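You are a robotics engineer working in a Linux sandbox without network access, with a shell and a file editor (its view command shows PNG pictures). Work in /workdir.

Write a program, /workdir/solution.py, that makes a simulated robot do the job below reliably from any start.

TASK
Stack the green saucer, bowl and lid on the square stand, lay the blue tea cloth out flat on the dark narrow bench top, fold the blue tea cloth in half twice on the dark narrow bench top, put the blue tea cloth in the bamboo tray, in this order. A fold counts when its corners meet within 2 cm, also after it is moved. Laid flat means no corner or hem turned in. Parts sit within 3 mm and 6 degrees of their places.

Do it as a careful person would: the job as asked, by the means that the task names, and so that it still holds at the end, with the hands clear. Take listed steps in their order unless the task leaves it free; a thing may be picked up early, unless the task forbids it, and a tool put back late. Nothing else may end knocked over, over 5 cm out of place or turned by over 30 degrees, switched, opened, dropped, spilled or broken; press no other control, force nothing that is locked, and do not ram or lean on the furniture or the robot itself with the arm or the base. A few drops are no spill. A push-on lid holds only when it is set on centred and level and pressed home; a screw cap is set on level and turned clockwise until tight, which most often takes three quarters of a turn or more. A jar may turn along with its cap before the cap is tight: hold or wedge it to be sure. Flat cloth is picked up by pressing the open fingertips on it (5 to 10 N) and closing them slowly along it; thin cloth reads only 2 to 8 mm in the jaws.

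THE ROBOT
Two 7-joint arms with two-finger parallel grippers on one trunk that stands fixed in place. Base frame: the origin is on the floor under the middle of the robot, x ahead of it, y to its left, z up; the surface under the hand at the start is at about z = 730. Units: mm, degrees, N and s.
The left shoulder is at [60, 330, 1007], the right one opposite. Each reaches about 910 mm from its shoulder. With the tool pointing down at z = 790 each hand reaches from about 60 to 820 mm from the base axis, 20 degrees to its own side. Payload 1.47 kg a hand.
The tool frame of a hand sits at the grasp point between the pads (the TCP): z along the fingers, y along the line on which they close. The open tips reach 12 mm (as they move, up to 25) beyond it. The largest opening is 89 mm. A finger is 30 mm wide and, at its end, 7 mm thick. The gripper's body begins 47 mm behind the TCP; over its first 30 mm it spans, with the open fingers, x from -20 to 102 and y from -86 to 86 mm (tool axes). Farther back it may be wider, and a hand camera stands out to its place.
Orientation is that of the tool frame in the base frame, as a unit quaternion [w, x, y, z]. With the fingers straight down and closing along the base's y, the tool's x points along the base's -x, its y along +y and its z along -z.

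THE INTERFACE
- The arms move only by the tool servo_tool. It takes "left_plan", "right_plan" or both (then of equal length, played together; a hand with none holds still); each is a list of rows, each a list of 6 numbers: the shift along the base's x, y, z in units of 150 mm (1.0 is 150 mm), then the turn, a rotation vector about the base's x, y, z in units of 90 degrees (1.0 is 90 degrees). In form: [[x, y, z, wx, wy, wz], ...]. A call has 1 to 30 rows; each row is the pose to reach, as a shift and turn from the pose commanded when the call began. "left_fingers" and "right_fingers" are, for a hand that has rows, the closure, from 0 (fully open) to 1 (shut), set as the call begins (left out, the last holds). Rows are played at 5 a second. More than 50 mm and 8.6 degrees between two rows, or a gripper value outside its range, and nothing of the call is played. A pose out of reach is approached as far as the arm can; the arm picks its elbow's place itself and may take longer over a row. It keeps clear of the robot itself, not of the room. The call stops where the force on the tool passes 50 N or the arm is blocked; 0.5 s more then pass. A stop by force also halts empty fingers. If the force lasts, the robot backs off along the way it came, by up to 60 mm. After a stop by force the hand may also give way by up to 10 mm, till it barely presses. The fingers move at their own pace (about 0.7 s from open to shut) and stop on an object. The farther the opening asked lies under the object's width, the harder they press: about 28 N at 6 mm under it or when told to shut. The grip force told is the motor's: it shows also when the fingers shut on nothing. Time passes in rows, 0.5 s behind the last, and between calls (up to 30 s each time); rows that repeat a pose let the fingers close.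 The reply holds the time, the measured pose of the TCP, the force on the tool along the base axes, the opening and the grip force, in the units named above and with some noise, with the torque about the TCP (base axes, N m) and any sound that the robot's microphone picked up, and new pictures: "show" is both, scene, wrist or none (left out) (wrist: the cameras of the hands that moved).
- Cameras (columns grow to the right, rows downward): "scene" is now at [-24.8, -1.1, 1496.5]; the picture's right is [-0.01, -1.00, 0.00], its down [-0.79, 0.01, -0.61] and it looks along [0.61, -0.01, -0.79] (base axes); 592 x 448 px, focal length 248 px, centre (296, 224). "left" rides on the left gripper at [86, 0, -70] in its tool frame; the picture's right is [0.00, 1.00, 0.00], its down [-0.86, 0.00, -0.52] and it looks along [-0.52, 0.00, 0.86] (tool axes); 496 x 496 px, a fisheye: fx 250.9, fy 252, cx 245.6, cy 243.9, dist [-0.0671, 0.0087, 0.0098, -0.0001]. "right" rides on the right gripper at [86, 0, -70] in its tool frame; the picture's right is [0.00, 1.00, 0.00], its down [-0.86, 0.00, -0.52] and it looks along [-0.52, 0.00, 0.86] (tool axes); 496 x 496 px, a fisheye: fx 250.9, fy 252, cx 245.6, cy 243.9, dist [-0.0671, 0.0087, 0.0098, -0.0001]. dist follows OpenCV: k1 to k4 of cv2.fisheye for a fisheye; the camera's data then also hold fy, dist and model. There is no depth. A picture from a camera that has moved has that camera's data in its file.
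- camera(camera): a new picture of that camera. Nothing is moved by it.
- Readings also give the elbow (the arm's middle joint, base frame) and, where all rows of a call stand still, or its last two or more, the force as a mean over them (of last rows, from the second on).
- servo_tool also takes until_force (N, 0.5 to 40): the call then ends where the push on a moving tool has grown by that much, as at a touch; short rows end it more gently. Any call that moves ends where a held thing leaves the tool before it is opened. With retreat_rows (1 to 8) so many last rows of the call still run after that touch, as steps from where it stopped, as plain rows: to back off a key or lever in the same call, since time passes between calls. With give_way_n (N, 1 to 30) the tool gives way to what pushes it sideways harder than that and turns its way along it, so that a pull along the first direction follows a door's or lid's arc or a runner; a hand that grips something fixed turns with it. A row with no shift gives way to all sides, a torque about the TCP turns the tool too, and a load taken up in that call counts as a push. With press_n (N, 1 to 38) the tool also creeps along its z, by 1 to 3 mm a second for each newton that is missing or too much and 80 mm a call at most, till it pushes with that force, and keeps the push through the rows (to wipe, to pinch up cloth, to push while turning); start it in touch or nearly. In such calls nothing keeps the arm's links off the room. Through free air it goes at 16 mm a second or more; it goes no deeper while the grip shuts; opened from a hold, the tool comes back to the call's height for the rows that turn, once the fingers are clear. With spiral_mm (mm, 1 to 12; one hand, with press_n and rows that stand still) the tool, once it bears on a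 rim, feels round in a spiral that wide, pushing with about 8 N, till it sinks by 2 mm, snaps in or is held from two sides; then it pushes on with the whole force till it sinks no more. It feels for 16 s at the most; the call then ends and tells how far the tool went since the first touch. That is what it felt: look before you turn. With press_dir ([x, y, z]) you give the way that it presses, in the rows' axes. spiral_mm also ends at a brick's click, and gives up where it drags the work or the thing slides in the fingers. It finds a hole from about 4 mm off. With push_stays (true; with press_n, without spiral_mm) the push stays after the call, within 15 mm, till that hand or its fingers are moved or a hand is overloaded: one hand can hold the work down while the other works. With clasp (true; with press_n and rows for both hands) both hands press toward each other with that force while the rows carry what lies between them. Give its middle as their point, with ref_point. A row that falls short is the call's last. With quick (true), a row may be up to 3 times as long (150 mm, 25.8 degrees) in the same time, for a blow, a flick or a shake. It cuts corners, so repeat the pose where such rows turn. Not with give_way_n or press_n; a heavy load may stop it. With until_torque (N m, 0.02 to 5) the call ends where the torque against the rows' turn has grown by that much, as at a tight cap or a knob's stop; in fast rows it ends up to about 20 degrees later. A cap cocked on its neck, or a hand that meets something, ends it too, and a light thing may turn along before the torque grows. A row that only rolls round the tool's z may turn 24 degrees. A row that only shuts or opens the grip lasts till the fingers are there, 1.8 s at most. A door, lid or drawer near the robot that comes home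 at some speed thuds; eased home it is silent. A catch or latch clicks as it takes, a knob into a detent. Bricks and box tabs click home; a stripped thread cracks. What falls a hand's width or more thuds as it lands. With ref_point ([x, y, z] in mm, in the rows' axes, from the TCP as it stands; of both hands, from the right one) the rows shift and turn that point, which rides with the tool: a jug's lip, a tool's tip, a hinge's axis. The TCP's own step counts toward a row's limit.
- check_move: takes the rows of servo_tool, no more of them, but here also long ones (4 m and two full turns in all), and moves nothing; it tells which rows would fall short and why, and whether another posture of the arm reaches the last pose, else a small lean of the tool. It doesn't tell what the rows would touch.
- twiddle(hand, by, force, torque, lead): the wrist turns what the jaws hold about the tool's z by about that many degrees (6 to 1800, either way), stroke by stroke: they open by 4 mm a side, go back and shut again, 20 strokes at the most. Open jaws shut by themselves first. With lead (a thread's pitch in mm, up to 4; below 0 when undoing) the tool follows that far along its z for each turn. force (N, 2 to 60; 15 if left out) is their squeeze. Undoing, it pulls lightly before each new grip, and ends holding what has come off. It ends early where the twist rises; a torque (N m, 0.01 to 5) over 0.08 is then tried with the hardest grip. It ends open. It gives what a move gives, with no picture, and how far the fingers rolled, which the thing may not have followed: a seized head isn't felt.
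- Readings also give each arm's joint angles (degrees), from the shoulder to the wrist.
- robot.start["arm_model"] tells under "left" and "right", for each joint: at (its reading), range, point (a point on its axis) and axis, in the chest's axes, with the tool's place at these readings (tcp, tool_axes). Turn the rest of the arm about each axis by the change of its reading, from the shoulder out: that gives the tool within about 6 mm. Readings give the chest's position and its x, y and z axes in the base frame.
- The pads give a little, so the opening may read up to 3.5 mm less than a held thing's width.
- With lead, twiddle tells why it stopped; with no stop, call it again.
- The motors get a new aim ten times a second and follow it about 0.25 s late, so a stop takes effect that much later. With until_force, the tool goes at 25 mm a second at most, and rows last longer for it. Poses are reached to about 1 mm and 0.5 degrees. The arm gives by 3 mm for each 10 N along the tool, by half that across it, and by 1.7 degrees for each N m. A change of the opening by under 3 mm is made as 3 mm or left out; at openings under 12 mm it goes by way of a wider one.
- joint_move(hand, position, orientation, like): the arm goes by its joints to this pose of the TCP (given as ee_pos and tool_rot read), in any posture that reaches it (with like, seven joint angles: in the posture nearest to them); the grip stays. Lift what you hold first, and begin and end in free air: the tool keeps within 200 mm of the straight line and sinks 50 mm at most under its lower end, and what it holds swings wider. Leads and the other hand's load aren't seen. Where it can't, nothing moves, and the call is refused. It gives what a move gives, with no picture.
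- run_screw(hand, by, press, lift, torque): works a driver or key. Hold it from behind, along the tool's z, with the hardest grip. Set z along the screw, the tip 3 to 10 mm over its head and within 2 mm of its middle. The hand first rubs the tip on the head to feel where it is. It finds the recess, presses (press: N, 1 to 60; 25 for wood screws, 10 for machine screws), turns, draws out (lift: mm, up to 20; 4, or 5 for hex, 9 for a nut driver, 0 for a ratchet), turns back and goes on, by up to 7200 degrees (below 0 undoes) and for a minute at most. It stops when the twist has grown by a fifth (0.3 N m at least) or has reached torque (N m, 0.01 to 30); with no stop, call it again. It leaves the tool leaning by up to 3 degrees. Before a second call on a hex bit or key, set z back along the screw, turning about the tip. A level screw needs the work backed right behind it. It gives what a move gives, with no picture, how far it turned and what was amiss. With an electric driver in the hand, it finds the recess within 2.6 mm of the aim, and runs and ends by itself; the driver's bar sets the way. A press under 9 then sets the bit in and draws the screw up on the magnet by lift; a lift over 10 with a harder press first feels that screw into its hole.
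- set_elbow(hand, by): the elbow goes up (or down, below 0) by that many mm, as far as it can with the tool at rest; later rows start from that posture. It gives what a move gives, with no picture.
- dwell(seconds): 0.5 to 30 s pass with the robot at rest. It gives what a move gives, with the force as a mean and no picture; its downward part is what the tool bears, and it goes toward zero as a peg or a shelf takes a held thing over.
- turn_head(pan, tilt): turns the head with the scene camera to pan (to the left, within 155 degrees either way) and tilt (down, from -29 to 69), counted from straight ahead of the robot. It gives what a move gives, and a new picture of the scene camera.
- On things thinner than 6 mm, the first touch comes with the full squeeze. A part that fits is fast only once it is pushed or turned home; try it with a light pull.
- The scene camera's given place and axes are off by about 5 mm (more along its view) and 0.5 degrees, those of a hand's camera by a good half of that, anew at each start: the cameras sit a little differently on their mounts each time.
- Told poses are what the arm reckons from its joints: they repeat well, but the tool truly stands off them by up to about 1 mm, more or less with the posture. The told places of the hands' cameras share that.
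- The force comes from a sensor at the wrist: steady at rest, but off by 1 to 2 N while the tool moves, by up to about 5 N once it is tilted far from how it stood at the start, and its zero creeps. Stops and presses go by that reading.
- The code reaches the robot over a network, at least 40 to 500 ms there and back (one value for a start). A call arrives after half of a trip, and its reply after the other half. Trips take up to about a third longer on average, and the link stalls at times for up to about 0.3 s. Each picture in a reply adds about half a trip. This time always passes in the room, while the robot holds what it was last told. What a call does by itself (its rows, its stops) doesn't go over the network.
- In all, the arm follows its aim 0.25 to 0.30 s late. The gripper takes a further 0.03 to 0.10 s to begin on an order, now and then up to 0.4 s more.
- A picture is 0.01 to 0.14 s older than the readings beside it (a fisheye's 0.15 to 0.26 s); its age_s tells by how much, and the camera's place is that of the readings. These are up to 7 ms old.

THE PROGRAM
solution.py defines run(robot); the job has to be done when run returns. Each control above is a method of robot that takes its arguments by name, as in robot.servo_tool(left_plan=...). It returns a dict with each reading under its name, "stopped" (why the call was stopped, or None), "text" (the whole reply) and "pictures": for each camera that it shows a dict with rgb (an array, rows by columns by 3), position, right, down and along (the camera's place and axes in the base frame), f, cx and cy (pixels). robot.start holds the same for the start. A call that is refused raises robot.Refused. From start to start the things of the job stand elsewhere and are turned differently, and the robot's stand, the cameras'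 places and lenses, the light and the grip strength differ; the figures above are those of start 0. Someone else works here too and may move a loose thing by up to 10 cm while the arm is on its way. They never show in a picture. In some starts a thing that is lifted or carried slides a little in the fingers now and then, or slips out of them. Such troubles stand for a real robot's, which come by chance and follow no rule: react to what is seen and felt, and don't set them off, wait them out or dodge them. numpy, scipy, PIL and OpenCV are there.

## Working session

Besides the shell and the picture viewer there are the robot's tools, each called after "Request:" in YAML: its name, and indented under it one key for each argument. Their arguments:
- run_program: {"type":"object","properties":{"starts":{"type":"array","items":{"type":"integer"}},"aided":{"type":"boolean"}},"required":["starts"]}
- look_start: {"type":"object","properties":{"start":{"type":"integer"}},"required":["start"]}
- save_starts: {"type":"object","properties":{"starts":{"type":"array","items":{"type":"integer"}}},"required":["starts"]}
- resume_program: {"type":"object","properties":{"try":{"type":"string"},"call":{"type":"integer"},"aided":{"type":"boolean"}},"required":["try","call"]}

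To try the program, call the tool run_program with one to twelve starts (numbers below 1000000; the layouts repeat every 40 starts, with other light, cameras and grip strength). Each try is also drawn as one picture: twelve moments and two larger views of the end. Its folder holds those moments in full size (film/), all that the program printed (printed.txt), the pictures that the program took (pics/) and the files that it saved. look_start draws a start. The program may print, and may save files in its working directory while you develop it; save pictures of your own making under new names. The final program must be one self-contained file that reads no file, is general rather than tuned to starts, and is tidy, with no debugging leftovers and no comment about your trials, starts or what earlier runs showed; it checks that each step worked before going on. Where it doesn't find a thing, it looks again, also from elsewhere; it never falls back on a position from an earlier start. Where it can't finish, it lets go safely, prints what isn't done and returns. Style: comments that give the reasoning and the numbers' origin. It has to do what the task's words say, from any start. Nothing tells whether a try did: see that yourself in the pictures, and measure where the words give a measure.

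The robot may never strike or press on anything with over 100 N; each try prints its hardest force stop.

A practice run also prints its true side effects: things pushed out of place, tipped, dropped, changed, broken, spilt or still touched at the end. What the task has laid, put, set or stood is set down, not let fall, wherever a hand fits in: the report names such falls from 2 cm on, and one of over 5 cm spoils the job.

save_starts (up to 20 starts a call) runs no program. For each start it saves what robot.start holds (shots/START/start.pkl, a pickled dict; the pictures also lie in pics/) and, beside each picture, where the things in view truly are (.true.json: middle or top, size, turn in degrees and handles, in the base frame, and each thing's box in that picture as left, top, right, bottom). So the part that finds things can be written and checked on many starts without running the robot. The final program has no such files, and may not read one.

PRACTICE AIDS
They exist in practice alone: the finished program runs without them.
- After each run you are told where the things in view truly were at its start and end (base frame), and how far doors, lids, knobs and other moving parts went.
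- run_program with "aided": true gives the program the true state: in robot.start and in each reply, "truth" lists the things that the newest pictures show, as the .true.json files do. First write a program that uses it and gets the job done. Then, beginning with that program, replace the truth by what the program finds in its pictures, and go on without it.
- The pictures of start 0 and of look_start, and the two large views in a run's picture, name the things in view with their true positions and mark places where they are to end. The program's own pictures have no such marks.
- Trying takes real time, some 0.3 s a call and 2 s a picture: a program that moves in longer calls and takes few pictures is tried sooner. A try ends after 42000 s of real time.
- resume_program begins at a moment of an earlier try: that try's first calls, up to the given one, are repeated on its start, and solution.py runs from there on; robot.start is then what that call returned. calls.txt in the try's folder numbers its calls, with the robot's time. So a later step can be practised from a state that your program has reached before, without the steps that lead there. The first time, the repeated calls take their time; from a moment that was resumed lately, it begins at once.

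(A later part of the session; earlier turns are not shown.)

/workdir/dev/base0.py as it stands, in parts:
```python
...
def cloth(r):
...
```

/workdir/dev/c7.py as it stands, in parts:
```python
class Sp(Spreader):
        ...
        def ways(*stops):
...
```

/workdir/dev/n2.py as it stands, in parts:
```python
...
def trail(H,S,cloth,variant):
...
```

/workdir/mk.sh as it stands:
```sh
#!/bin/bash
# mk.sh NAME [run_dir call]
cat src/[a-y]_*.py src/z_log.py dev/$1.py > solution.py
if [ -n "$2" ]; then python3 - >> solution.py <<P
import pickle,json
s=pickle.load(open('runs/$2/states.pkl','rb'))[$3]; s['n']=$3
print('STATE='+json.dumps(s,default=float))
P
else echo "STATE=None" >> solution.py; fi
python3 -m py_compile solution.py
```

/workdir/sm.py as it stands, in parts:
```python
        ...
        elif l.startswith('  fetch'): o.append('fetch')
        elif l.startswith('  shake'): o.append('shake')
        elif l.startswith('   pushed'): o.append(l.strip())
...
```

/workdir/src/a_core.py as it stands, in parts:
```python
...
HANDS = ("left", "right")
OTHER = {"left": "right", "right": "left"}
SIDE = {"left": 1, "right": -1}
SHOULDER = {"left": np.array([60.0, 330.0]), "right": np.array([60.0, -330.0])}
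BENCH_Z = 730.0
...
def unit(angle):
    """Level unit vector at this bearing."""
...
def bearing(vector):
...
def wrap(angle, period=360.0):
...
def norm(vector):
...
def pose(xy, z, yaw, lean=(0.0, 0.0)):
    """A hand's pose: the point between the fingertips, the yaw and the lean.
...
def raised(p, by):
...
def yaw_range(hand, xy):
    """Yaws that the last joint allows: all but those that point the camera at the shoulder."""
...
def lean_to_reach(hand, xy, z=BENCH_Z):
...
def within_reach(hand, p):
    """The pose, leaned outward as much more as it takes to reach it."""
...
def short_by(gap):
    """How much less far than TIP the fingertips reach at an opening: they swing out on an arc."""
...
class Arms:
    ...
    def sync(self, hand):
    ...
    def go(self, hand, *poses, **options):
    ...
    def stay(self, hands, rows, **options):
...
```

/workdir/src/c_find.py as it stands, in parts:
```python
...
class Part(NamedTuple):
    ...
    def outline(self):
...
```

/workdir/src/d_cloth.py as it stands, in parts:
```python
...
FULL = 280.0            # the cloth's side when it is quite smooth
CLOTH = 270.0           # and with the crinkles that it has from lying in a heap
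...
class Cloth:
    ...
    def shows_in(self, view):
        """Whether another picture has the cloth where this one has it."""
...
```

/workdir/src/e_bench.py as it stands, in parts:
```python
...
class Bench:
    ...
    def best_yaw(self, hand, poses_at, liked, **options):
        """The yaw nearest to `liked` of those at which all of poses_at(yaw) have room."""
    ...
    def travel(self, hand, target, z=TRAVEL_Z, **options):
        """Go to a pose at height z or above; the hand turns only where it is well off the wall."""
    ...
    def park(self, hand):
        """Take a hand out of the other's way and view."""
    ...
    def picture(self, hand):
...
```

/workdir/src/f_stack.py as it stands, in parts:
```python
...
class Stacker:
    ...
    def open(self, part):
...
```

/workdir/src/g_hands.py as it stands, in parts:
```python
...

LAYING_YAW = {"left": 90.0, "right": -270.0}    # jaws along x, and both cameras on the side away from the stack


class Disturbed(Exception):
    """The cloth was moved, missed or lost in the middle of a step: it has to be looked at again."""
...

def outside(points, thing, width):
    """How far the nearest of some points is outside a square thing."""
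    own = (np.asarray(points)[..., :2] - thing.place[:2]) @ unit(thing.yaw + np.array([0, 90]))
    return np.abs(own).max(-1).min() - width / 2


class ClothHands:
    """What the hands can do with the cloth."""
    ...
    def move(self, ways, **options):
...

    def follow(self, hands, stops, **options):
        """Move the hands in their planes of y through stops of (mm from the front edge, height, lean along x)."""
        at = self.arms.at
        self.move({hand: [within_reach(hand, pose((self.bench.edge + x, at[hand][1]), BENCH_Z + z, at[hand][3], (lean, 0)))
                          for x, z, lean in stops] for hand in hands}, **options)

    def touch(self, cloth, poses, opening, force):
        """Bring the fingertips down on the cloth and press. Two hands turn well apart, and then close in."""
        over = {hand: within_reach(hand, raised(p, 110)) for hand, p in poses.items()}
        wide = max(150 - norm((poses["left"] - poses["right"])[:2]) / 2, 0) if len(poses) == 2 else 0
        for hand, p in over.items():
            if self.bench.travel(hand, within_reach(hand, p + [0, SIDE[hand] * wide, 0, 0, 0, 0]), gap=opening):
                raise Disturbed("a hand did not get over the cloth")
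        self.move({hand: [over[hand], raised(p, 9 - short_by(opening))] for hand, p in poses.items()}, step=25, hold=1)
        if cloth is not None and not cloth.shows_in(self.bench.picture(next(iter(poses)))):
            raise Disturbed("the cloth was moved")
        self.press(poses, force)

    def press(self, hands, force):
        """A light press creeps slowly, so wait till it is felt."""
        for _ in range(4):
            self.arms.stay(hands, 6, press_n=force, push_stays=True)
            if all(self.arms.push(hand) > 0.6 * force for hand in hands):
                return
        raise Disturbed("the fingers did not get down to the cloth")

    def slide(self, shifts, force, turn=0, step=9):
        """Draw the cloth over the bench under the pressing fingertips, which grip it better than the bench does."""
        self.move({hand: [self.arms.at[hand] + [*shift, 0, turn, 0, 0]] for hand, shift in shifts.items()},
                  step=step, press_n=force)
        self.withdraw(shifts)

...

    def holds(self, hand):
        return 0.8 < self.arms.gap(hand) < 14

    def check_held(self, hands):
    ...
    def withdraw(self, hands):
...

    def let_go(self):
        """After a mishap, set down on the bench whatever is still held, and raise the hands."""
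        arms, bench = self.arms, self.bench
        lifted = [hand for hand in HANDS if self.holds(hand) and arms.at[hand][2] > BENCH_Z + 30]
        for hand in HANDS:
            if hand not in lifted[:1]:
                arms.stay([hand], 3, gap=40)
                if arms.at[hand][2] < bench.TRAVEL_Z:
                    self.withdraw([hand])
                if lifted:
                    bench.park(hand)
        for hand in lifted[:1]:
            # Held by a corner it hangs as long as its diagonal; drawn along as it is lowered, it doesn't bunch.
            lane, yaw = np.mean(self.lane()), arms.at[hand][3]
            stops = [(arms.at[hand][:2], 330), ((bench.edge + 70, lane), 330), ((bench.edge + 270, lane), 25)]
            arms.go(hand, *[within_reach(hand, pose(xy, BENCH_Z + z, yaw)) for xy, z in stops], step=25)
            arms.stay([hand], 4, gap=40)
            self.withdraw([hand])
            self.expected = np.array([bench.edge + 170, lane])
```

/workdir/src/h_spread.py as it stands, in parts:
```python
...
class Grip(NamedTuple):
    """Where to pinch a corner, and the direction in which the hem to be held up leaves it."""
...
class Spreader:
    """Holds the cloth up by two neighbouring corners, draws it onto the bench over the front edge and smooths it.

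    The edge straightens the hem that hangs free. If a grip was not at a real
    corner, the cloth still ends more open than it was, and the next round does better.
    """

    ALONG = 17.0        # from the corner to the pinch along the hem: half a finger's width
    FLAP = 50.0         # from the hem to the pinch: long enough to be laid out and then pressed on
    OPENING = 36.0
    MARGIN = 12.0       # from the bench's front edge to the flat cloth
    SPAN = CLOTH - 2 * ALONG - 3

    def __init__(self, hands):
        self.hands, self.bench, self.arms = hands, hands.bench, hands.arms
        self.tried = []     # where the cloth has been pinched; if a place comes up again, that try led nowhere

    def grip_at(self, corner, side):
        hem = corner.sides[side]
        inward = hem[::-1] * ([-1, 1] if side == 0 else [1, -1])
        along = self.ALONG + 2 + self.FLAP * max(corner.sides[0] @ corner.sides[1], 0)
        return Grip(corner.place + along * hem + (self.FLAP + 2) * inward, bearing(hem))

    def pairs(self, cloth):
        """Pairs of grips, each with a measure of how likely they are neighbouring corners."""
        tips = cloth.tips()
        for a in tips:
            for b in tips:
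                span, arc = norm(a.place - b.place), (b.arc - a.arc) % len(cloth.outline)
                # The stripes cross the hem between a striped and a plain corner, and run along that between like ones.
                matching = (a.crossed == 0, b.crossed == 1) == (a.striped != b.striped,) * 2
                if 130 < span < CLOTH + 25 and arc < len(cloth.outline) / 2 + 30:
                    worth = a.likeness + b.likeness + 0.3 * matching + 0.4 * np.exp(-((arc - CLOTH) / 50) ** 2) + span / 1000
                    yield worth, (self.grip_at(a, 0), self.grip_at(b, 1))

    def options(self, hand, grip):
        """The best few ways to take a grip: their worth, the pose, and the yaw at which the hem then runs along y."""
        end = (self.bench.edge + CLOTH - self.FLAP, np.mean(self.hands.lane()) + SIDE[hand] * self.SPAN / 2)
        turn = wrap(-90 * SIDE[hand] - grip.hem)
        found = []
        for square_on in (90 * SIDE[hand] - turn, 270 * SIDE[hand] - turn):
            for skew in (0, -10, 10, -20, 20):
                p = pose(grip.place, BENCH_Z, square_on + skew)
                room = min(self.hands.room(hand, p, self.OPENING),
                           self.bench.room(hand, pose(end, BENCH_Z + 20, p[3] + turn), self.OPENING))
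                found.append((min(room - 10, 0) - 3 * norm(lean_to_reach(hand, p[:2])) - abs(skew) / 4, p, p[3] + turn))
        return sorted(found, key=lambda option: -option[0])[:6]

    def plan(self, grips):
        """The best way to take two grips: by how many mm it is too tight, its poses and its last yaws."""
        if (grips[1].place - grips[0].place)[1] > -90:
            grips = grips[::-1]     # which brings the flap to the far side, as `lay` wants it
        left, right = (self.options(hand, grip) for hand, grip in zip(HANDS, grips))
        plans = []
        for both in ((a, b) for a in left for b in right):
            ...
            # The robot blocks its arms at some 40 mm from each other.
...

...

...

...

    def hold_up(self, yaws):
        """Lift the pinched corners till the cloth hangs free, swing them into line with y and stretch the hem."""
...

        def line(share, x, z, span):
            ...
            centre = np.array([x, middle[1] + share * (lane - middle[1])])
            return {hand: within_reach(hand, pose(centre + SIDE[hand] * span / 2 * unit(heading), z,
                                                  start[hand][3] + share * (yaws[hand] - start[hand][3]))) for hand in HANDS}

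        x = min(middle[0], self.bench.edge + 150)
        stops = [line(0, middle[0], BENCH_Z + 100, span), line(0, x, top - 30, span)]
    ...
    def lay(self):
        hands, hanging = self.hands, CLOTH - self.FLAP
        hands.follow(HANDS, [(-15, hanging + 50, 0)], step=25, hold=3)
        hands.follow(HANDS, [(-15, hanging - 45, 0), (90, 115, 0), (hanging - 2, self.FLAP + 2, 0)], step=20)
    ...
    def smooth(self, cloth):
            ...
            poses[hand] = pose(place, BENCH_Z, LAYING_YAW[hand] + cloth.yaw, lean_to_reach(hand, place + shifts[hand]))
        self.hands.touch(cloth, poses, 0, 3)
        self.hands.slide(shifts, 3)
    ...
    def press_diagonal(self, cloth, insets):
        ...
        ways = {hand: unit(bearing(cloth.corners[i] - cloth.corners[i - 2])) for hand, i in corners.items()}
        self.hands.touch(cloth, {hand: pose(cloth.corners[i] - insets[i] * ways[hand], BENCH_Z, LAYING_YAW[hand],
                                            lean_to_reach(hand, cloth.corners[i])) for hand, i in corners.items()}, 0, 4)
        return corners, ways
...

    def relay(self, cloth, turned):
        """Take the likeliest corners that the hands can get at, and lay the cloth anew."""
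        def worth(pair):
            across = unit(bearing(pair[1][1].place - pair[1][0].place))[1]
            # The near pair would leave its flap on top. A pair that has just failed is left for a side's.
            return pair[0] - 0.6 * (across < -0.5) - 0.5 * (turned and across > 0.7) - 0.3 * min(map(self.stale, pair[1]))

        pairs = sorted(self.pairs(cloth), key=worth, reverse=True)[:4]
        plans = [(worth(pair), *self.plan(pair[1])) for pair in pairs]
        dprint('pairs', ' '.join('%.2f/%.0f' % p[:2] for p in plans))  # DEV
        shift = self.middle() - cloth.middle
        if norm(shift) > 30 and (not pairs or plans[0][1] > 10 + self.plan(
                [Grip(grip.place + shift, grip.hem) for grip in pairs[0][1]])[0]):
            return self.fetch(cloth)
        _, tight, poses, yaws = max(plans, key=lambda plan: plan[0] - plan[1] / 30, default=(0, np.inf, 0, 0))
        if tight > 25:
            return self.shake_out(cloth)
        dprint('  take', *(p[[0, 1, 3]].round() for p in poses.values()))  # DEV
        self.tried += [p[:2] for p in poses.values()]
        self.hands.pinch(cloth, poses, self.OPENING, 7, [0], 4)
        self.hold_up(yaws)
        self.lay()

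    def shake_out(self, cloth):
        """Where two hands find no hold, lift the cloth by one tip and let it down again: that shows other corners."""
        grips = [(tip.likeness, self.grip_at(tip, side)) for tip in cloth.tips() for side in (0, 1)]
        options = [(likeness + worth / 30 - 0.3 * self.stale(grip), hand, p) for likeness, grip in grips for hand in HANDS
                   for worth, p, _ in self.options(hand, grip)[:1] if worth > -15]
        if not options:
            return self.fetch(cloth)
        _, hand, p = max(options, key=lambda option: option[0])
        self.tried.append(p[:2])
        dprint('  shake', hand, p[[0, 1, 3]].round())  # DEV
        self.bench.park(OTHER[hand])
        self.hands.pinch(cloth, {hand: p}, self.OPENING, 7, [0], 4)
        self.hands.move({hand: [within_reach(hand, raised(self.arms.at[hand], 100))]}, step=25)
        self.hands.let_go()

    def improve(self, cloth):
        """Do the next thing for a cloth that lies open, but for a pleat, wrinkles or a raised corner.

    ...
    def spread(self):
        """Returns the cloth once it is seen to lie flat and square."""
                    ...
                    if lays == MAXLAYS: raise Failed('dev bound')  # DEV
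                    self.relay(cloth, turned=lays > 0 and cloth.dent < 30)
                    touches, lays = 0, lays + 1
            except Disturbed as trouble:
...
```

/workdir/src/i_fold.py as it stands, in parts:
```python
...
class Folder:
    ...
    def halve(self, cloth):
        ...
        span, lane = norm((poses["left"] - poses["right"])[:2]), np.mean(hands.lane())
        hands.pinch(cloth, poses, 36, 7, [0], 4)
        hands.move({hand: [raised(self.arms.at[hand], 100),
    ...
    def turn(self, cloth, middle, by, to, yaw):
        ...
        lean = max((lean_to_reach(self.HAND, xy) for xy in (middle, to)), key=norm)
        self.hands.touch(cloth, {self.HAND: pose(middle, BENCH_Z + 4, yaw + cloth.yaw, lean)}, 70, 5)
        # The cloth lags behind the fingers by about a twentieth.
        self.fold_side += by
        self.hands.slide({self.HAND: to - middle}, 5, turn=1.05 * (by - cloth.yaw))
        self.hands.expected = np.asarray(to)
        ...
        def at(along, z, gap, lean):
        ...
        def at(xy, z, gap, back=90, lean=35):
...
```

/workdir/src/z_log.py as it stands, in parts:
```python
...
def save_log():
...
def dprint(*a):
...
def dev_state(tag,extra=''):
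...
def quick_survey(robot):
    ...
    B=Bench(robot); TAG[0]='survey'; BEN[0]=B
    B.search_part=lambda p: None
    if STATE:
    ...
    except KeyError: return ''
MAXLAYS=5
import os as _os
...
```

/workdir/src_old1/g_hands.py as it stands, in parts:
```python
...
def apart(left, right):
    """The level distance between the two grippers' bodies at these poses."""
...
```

View /workdir/v/a.png

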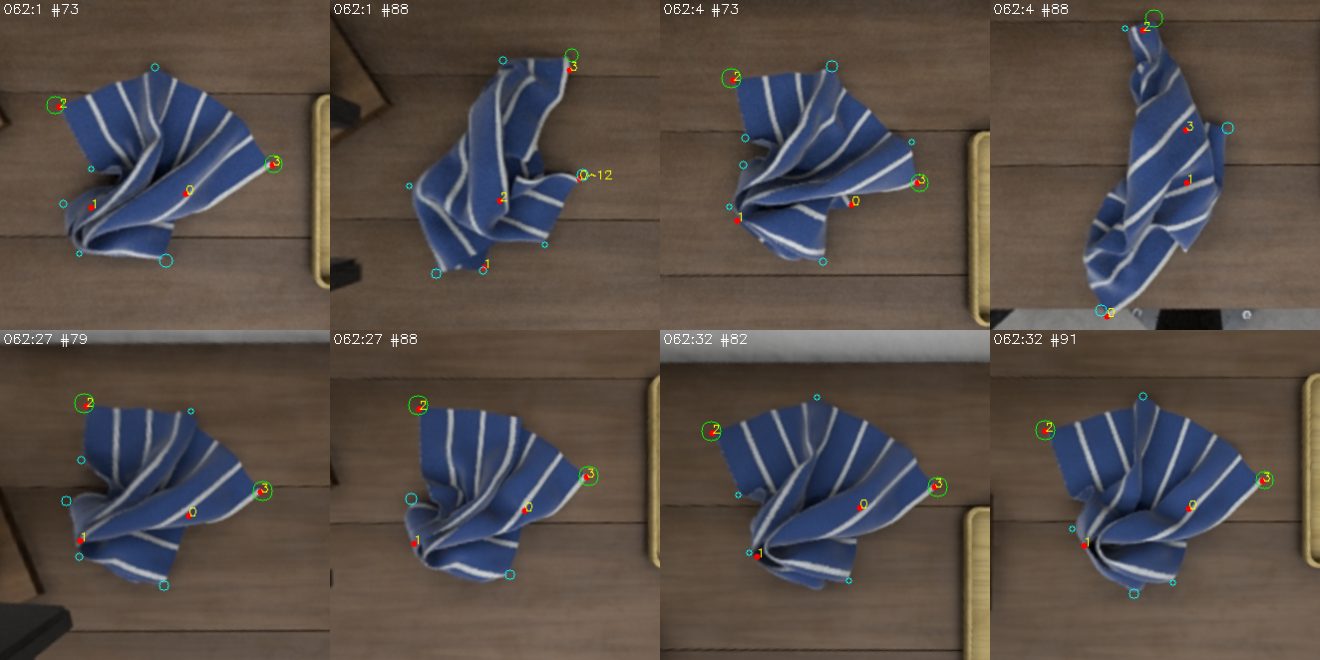

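```bash
cd /workdir && cp -r src src_old2 && python3 - <<'E'
p='src/g_hands.py'; s=open(p).read()
a=s.index('    def touch('); b=s.index('    def press(')
s=s[:a]+'''    def touch(self, poses, opening, force, seen=None):
        """Bring the fingertips down on the cloth and press. Two hands turn well apart, and then close in.

        If a smooth cloth was `seen`, a last picture from just above it has to agree; a heap gives way too soon for that.
        """
        if min(self.bench.room(hand, p, opening) for hand, p in poses.items()) < 0:
            raise Disturbed("there is no room for the hands")
        over = {hand: within_reach(hand, raised(p, 110)) for hand, p in poses.items()}
        wide = max(150 - norm((poses["left"] - poses["right"])[:2]) / 2, 0) if len(poses) == 2 else 0
        for hand, p in over.items():
            if self.bench.travel(hand, within_reach(hand, p + [0, SIDE[hand] * wide, 0, 0, 0, 0]), gap=opening):
                raise Disturbed("a hand did not get over the cloth")
        self.move({hand: [over[hand], raised(p, 9 - short_by(opening))] for hand, p in poses.items()}, step=25, hold=1)
        if seen and not seen.shows_in(self.bench.picture(next(iter(poses)))):
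            raise Disturbed("the cloth was moved")
        self.press(poses, force)

'''+s[b:]
a=s.index('    def slide('); b=s.index('    def holds(')
s=s[:a]+'''    def slide(self, shifts, force, turns=None, step=9):
        """Draw the cloth over the bench under the pressing fingertips, which grip it better than the bench does."""
        self.move({hand: [within_reach(hand, self.arms.at[hand] + [*shift, 0, turns[hand] if turns else 0, 0, 0])]
                   for hand, shift in shifts.items()}, step=step, press_n=force)
        self.withdraw(shifts)

    def pinch(self, poses, seen=None):
        """Gather a pleat between the fingertips under pressure, and shut them wholly after a little rise."""
        arms = self.arms
        self.touch(poses, PINCH_OPENING, 7, seen)
        arms.stay(poses, 4, press_n=7, gap=0)
        arms.move({hand: [raised(arms.at[hand], 4)] for hand in poses}, hold=2, gap=0)
        for hand in poses:
            arms.sync(hand)
        dev_state('pinched')  # DEV
        self.check_held(poses)

'''+s[b:]
a=s.index('    def let_go(')
s=s[:a]+'''    def trail(self, hand):
        """Lay down a cloth that one hand holds. Drawn over the front edge, it doesn't bunch."""
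        edge, lane, yaw = self.bench.edge, np.mean(self.lane()), self.arms.at[hand][3]
        yaw = np.clip(yaw, yaw_range(hand, (edge + 260, lane))[0] + 25, yaw_range(hand, (edge, lane))[1] - 25)
        stops = [(120, 330), (10, 330), (10, 215), (110, 135), (240, 60), (270, 20)]
        self.arms.go(hand, within_reach(hand, pose(self.arms.at[hand], BENCH_Z + 250, self.arms.at[hand][3])),
                     *[within_reach(hand, pose((edge + x, lane), BENCH_Z + z, yaw)) for x, z in stops], step=22, hold=1)
        self.arms.stay([hand], 4, gap=40)
        self.withdraw([hand])
        self.expected = np.array([edge + 150, lane])

    def let_go(self):
        """After a mishap, set down on the bench whatever is still held, and raise the hands."""
        arms, bench = self.arms, self.bench
        lifted = [hand for hand in HANDS if self.holds(hand) and arms.at[hand][2] > BENCH_Z + 30][:1]
        for hand in HANDS:
            if hand not in lifted:
                arms.stay([hand], 3, gap=40)
                if arms.at[hand][2] < bench.TRAVEL_Z:
                    self.withdraw([hand])
        for hand in lifted:
            bench.park(OTHER[hand])
            self.trail(hand)
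'''
s=s.replace('''away from the stack
''','''away from the stack
PINCH_OPENING = 36.0
''')
open(p,'w').write(s)

p='src/i_fold.py'; s=open(p).read()
s=s.replace('hands.pinch(cloth, poses, 36, 7, [0], 4)','hands.pinch(poses, cloth)')
s=s.replace('self.hands.touch(cloth, {self.HAND: pose(middle, BENCH_Z + 4, yaw + cloth.yaw, lean)}, 70, 5)','self.hands.touch({self.HAND: pose(middle, BENCH_Z + 4, yaw + cloth.yaw, lean)}, 70, 5, cloth)')
s=s.replace('turn=1.05 * (by - cloth.yaw))','{self.HAND: 1.05 * (by - cloth.yaw)})')
open(p,'w').write(s)

p='src/h_spread.py'; s=open(p).read()
a=s.index('    ALONG = 17.0'); b=s.index('    def hold_up(')
s=s[:a]+'''    ALONG = 17.0        # from the corner to the pinch along the hem: half a finger's width
    FLAP = 50.0         # from the hem to the pinch: long enough to be laid out and then pressed on
    MARGIN = 12.0       # from the bench's front edge to the flat cloth
    SPAN = CLOTH - 2 * ALONG - 3

    def __init__(self, hands):
        self.hands, self.bench, self.arms = hands, hands.bench, hands.arms
        self.tried = []     # tips that have been pinched; if a place comes up again, that try led nowhere
        self.pulls = 0      # since the cloth was last laid

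    def grip_at(self, corner, side, inset):
        hem = corner.sides[side]
        inward = hem[::-1] * ([-1, 1] if side == 0 else [1, -1])
        along = self.ALONG + 2 + inset * max(corner.sides[0] @ corner.sides[1], 0)
        return Grip(corner.place + along * hem + (inset + 2) * inward, bearing(hem))

    def pairs(self, cloth, turned):
        """Pairs of tips, the likeliest to be neighbouring corners first: their worth, the tips and the hem's length."""
        tips, pairs = cloth.tips(), []
        for a in tips:
            for b in tips:
                span, arc = norm(a.place - b.place), (b.arc - a.arc) % len(cloth.outline)
                across = unit(bearing(b.place - a.place))[1]
                # A pair on the near side would leave its flap lying on top of the cloth.
                if not (115 < span < FULL + 15 and arc < len(cloth.outline) / 2 + 30 and across > -0.5):
                    continue
                # The stripes cross the hem between a striped and a plain corner, and run along that between like ones.
                matching = (a.crossed == 0, b.crossed == 1) == (a.striped != b.striped,) * 2
                worth = a.likeness + b.likeness + 0.3 * matching + 0.4 * np.exp(-((arc - CLOTH) / 50) ** 2) + span / 1000
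                # A fault that the last lay left at the far hem only falls out once that corner hangs free.
                worth -= 0.5 * (turned and across > 0.7) + 0.3 * min(self.stale(a), self.stale(b))
                real = matching and min(a.likeness, b.likeness) > 0.55
                pairs.append((worth, a, b, CLOTH if real else min(arc + 5, CLOTH)))
        return sorted(pairs, key=lambda pair: -pair[0])

    def stale(self, tip):
        return sum(norm(tip.place - place) < 10 for place in self.tried)

    def options(self, hand, grip):
        """The best few ways to take a grip: their worth, the pose, and the yaw at which the hem then runs along y."""
        end = (self.bench.edge + CLOTH - self.FLAP, np.mean(self.hands.lane()) + SIDE[hand] * self.SPAN / 2)
        turn = wrap(-90 * SIDE[hand] - grip.hem)
        found = []
        for square_on in (90 * SIDE[hand] - turn, 270 * SIDE[hand] - turn):
            for skew in (0, -10, 10, -20, 20):
                for lean in (0, 11):    # toward the other hand, which keeps the wrists apart
                    p = within_reach(hand, pose(grip.place, BENCH_Z, square_on + skew, lean * unit(grip.hem)))
                    room = min(self.hands.room(hand, p, PINCH_OPENING),
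                               self.bench.room(hand, pose(end, BENCH_Z + 20, p[3] + turn), PINCH_OPENING))
                    found.append((3 * min(room - 8, 0) - norm(p[4:]) ** 2 / 20 - abs(skew) / 4, p, p[3] + turn))
        return sorted(found, key=lambda option: -option[0])[:14]

    def plan(self, a, b, inset):
        """The best way to take two tips: how awkward it is, the poses, and the yaws at which the hem runs along y."""
        plans = []
        for left in self.options("left", self.grip_at(b, 1, inset)):
            for right in self.options("right", self.grip_at(a, 0, inset)):
                worths, poses, yaws = (dict(zip(HANDS, column)) for column in zip(left, right))
                # The robot blocks its arms at some 40 mm from each other.
                crowded = max(42 - apart(poses, dict.fromkeys(HANDS, PINCH_OPENING)), 0)
                plans.append((2 * crowded - sum(worths.values()), poses, yaws))
        return min(plans, key=lambda plan: plan[0])

    def middle(self):
        """The place where both hands have the most room and reach."""
        return np.array([self.bench.edge + 145, np.mean(self.hands.lane())])

    def fetch(self, cloth):
        """Slide the whole heap to the middle."""
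        hands, goal = self.hands, self.middle()
        inner = cloth.outline.mean(0)
        hand = min(HANDS, key=lambda hand: norm(inner - SHOULDER[hand]))
        lean = lean_to_reach(hand, inner)
        yaw = self.bench.best_yaw(hand, lambda yaw: [pose(xy, BENCH_Z, yaw, lean) for xy in (inner, goal)],
                                  90 * SIDE[hand], gap=40)
        dprint('  fetch', (goal - cloth.middle).round())  # DEV
        self.bench.park(OTHER[hand])
        hands.touch({hand: pose(inner, BENCH_Z + 8, yaw, lean)}, 40, 4)
        hands.slide({hand: goal - cloth.middle}, 4)
        hands.expected = goal

    def pull_apart(self, poses, yaws, length):
        """Press on two tips and draw the hem between them straight, along x or y. That makes room for two pinches."""
        across, centre = (poses["left"] - poses["right"])[:2], (poses["left"] + poses["right"])[:2] / 2
        heading = 90 * round(bearing(across) % 360 / 90) % 360
        along, outward = unit(heading), unit(heading - 90)
        # Neither tip may move toward the rest of the cloth: pushed, it would buckle.
        out = min((centre - self.middle()) @ outward + abs(across @ outward) / 2 + 5, 125)
        centre = self.middle() + out * outward + [15 * abs(along[0]), 0]
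        dprint('  pull', *(p[[0, 1, 3]].round() for p in poses.values()), 'to %.0f' % length)  # DEV
        self.hands.touch(poses, 0, 4)
        self.hands.slide({hand: centre + SIDE[hand] * (length / 2 - self.ALONG - 2) * along - p[:2] for hand, p in poses.items()},
                         4, {hand: yaws[hand] + heading - 90 - p[3] for hand, p in poses.items()}, step=6)

'''+s[b:]
a=s.index('    def relay('); b=s.index('    def improve(')
s=s[:a]+'''    def relay(self, cloth, turned):
        """Do the next thing toward laying the cloth anew by its likeliest corners. Returns whether it was laid."""
        if np.abs(cloth.middle - self.middle()).max() > 50:
            return self.fetch(cloth)
        pairs = self.pairs(cloth, turned)[:5]
        dprint('pairs', ' '.join('%.2f(%.1f %.1f %.0f/%.0f)' % (w, a.likeness, b.likeness, norm(a.place - b.place), L) for w, a, b, L in pairs))  # DEV
        for _, a, b, length in pairs:
            if self.pulls < 2 and norm(a.place - b.place) < length - 18:
                awkward, poses, yaws = self.plan(a, b, 16)
                if awkward < 45:
                    self.pulls += 1
                    return self.pull_apart(poses, yaws, length)
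            awkward, poses, yaws = self.plan(a, b, self.FLAP)
            dprint('   awkward %.0f' % awkward)  # DEV
            if awkward < 30:
                dprint('  take', *(p[[0, 1, 3, 4, 5]].round() for p in poses.values()))  # DEV
                self.tried += [a.place, b.place]
                self.pulls = 0
                self.hands.pinch(poses)
                self.hold_up(yaws)
                self.lay()
                return True
        return self.shake_out(cloth)

    def shake_out(self, cloth):
        """Where two hands find no hold, lift the cloth by one tip and let it down again: that shows other corners."""
        options = [(tip.likeness + worth / 30 - 0.3 * self.stale(tip), tip.place, hand, p)
                   for tip in cloth.tips() for side in (0, 1) for hand in HANDS
                   for worth, p, _ in self.options(hand, self.grip_at(tip, side, 35))[:1]]
        if not options:
            return self.fetch(cloth)
        _, place, hand, p = max(options, key=lambda option: option[0])
        self.tried.append(place)
        self.pulls = 0
        dprint('  shake', hand, p[[0, 1, 3]].round())  # DEV
        self.bench.park(OTHER[hand])
        self.hands.pinch({hand: p})
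        self.hands.trail(hand)
        return True

'''+s[b:]
s=s.replace('''                    self.relay(cloth, turned=lays > 0 and cloth.dent < 30)
                    touches, lays = 0, lays + 1''','''                    touches = 0
                    lays += bool(self.relay(cloth, turned=lays > 0 and cloth.dent < 30))''')
s=s.replace('self.hands.touch(cloth, poses, 0, 3)','self.hands.touch(poses, 0, 3, cloth)')
s=s.replace('''        self.hands.touch(cloth, {hand: pose(cloth.corners[i] - insets[i] * ways[hand], BENCH_Z, LAYING_YAW[hand],
                                            lean_to_reach(hand, cloth.corners[i])) for hand, i in corners.items()}, 0, 4)''','''        self.hands.touch({hand: pose(cloth.corners[i] - insets[i] * ways[hand], BENCH_Z, LAYING_YAW[hand],
                                     lean_to_reach(hand, cloth.corners[i])) for hand, i in corners.items()}, 0, 4, cloth)''')
open(p,'w').write(s)
E
sed -i "s/elif l.startswith('  shake')/elif l.startswith('  pull'): o.append('pull')\n        elif l.startswith('  shake')/" sm.py
cat > dev/s1.py <<'E'
MAXLAYS=3
def run(robot):
    t0=_time.time()
    robot,B=quick_survey(robot)
    H=ClothHands(B); S=Spreader(H)
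    dprint('STACKED #%d edge %.0f lane %.0f %.0f'%(robot.n,B.edge,*H.lane()))
    try: S.spread(); print('flat')
    except (Failed,Disturbed) as e: print('FAILED',e)
    finally: dev_state('END','real %.0f'%(_time.time()-t0)); save_log()
E
sed -i 's/    B.search_part=lambda p: None/    B.search_part=lambda p: None; B.search_part=lambda p: np.zeros(3)/' src/z_log.py
./mk.sh s1
```

```text
(no output)
```

```bash
cd /workdir && python3 - <<'E'
p='src/g_hands.py'; s=open(p).read()
s=s.replace('''def outside(''','''def splay(span):
    """How far two hands at this distance have to lean away from each other to keep their wrists apart."""
    return np.clip((160 - span) / 3.5, 0, 12)


def outside(''')
s=s.replace('''    def follow(self, hands, stops, **options):
        """Move the hands in their planes of y through stops of (mm from the front edge, height, lean along x)."""
        at = self.arms.at
        self.move({hand: [within_reach(hand, pose((self.bench.edge + x, at[hand][1]), BENCH_Z + z, at[hand][3], (lean, 0)))
                          for x, z, lean in stops] for hand in hands}, **options)
''','''    def follow(self, stops, **options):
        """Move both hands in their planes of y through stops of (mm from the front edge, height, lean along x)."""
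        at, edge = self.arms.at, self.bench.edge
        aside = splay(at["left"][1] - at["right"][1])
        self.move({hand: [within_reach(hand, pose((edge + x, at[hand][1]), BENCH_Z + z, at[hand][3], (lean, -SIDE[hand] * aside)))
                          for x, z, lean in stops] for hand in HANDS}, **options)
''')
open(p,'w').write(s)
for p in ('src/h_spread.py','src/i_fold.py'):
    s=open(p).read().replace('follow(HANDS, ','follow(')
    s=s.replace('''            return {hand: within_reach(hand, pose(centre + SIDE[hand] * span / 2 * unit(heading), z,
                                                  start[hand][3] + share * (yaws[hand] - start[hand][3]))) for hand in HANDS}
''','''            return {hand: within_reach(hand, pose(centre + SIDE[hand] * span / 2 * unit(heading), z,
                                                  start[hand][3] + share * (yaws[hand] - start[hand][3]),
                                                  -SIDE[hand] * splay(span) * unit(heading))) for hand in HANDS}
''')
    open(p,'w').write(s)
E
sed -i 's/^MAXLAYS=5/MAXLAYS=4/' src/z_log.py; ./mk.sh full
```

```text
(no output)
```

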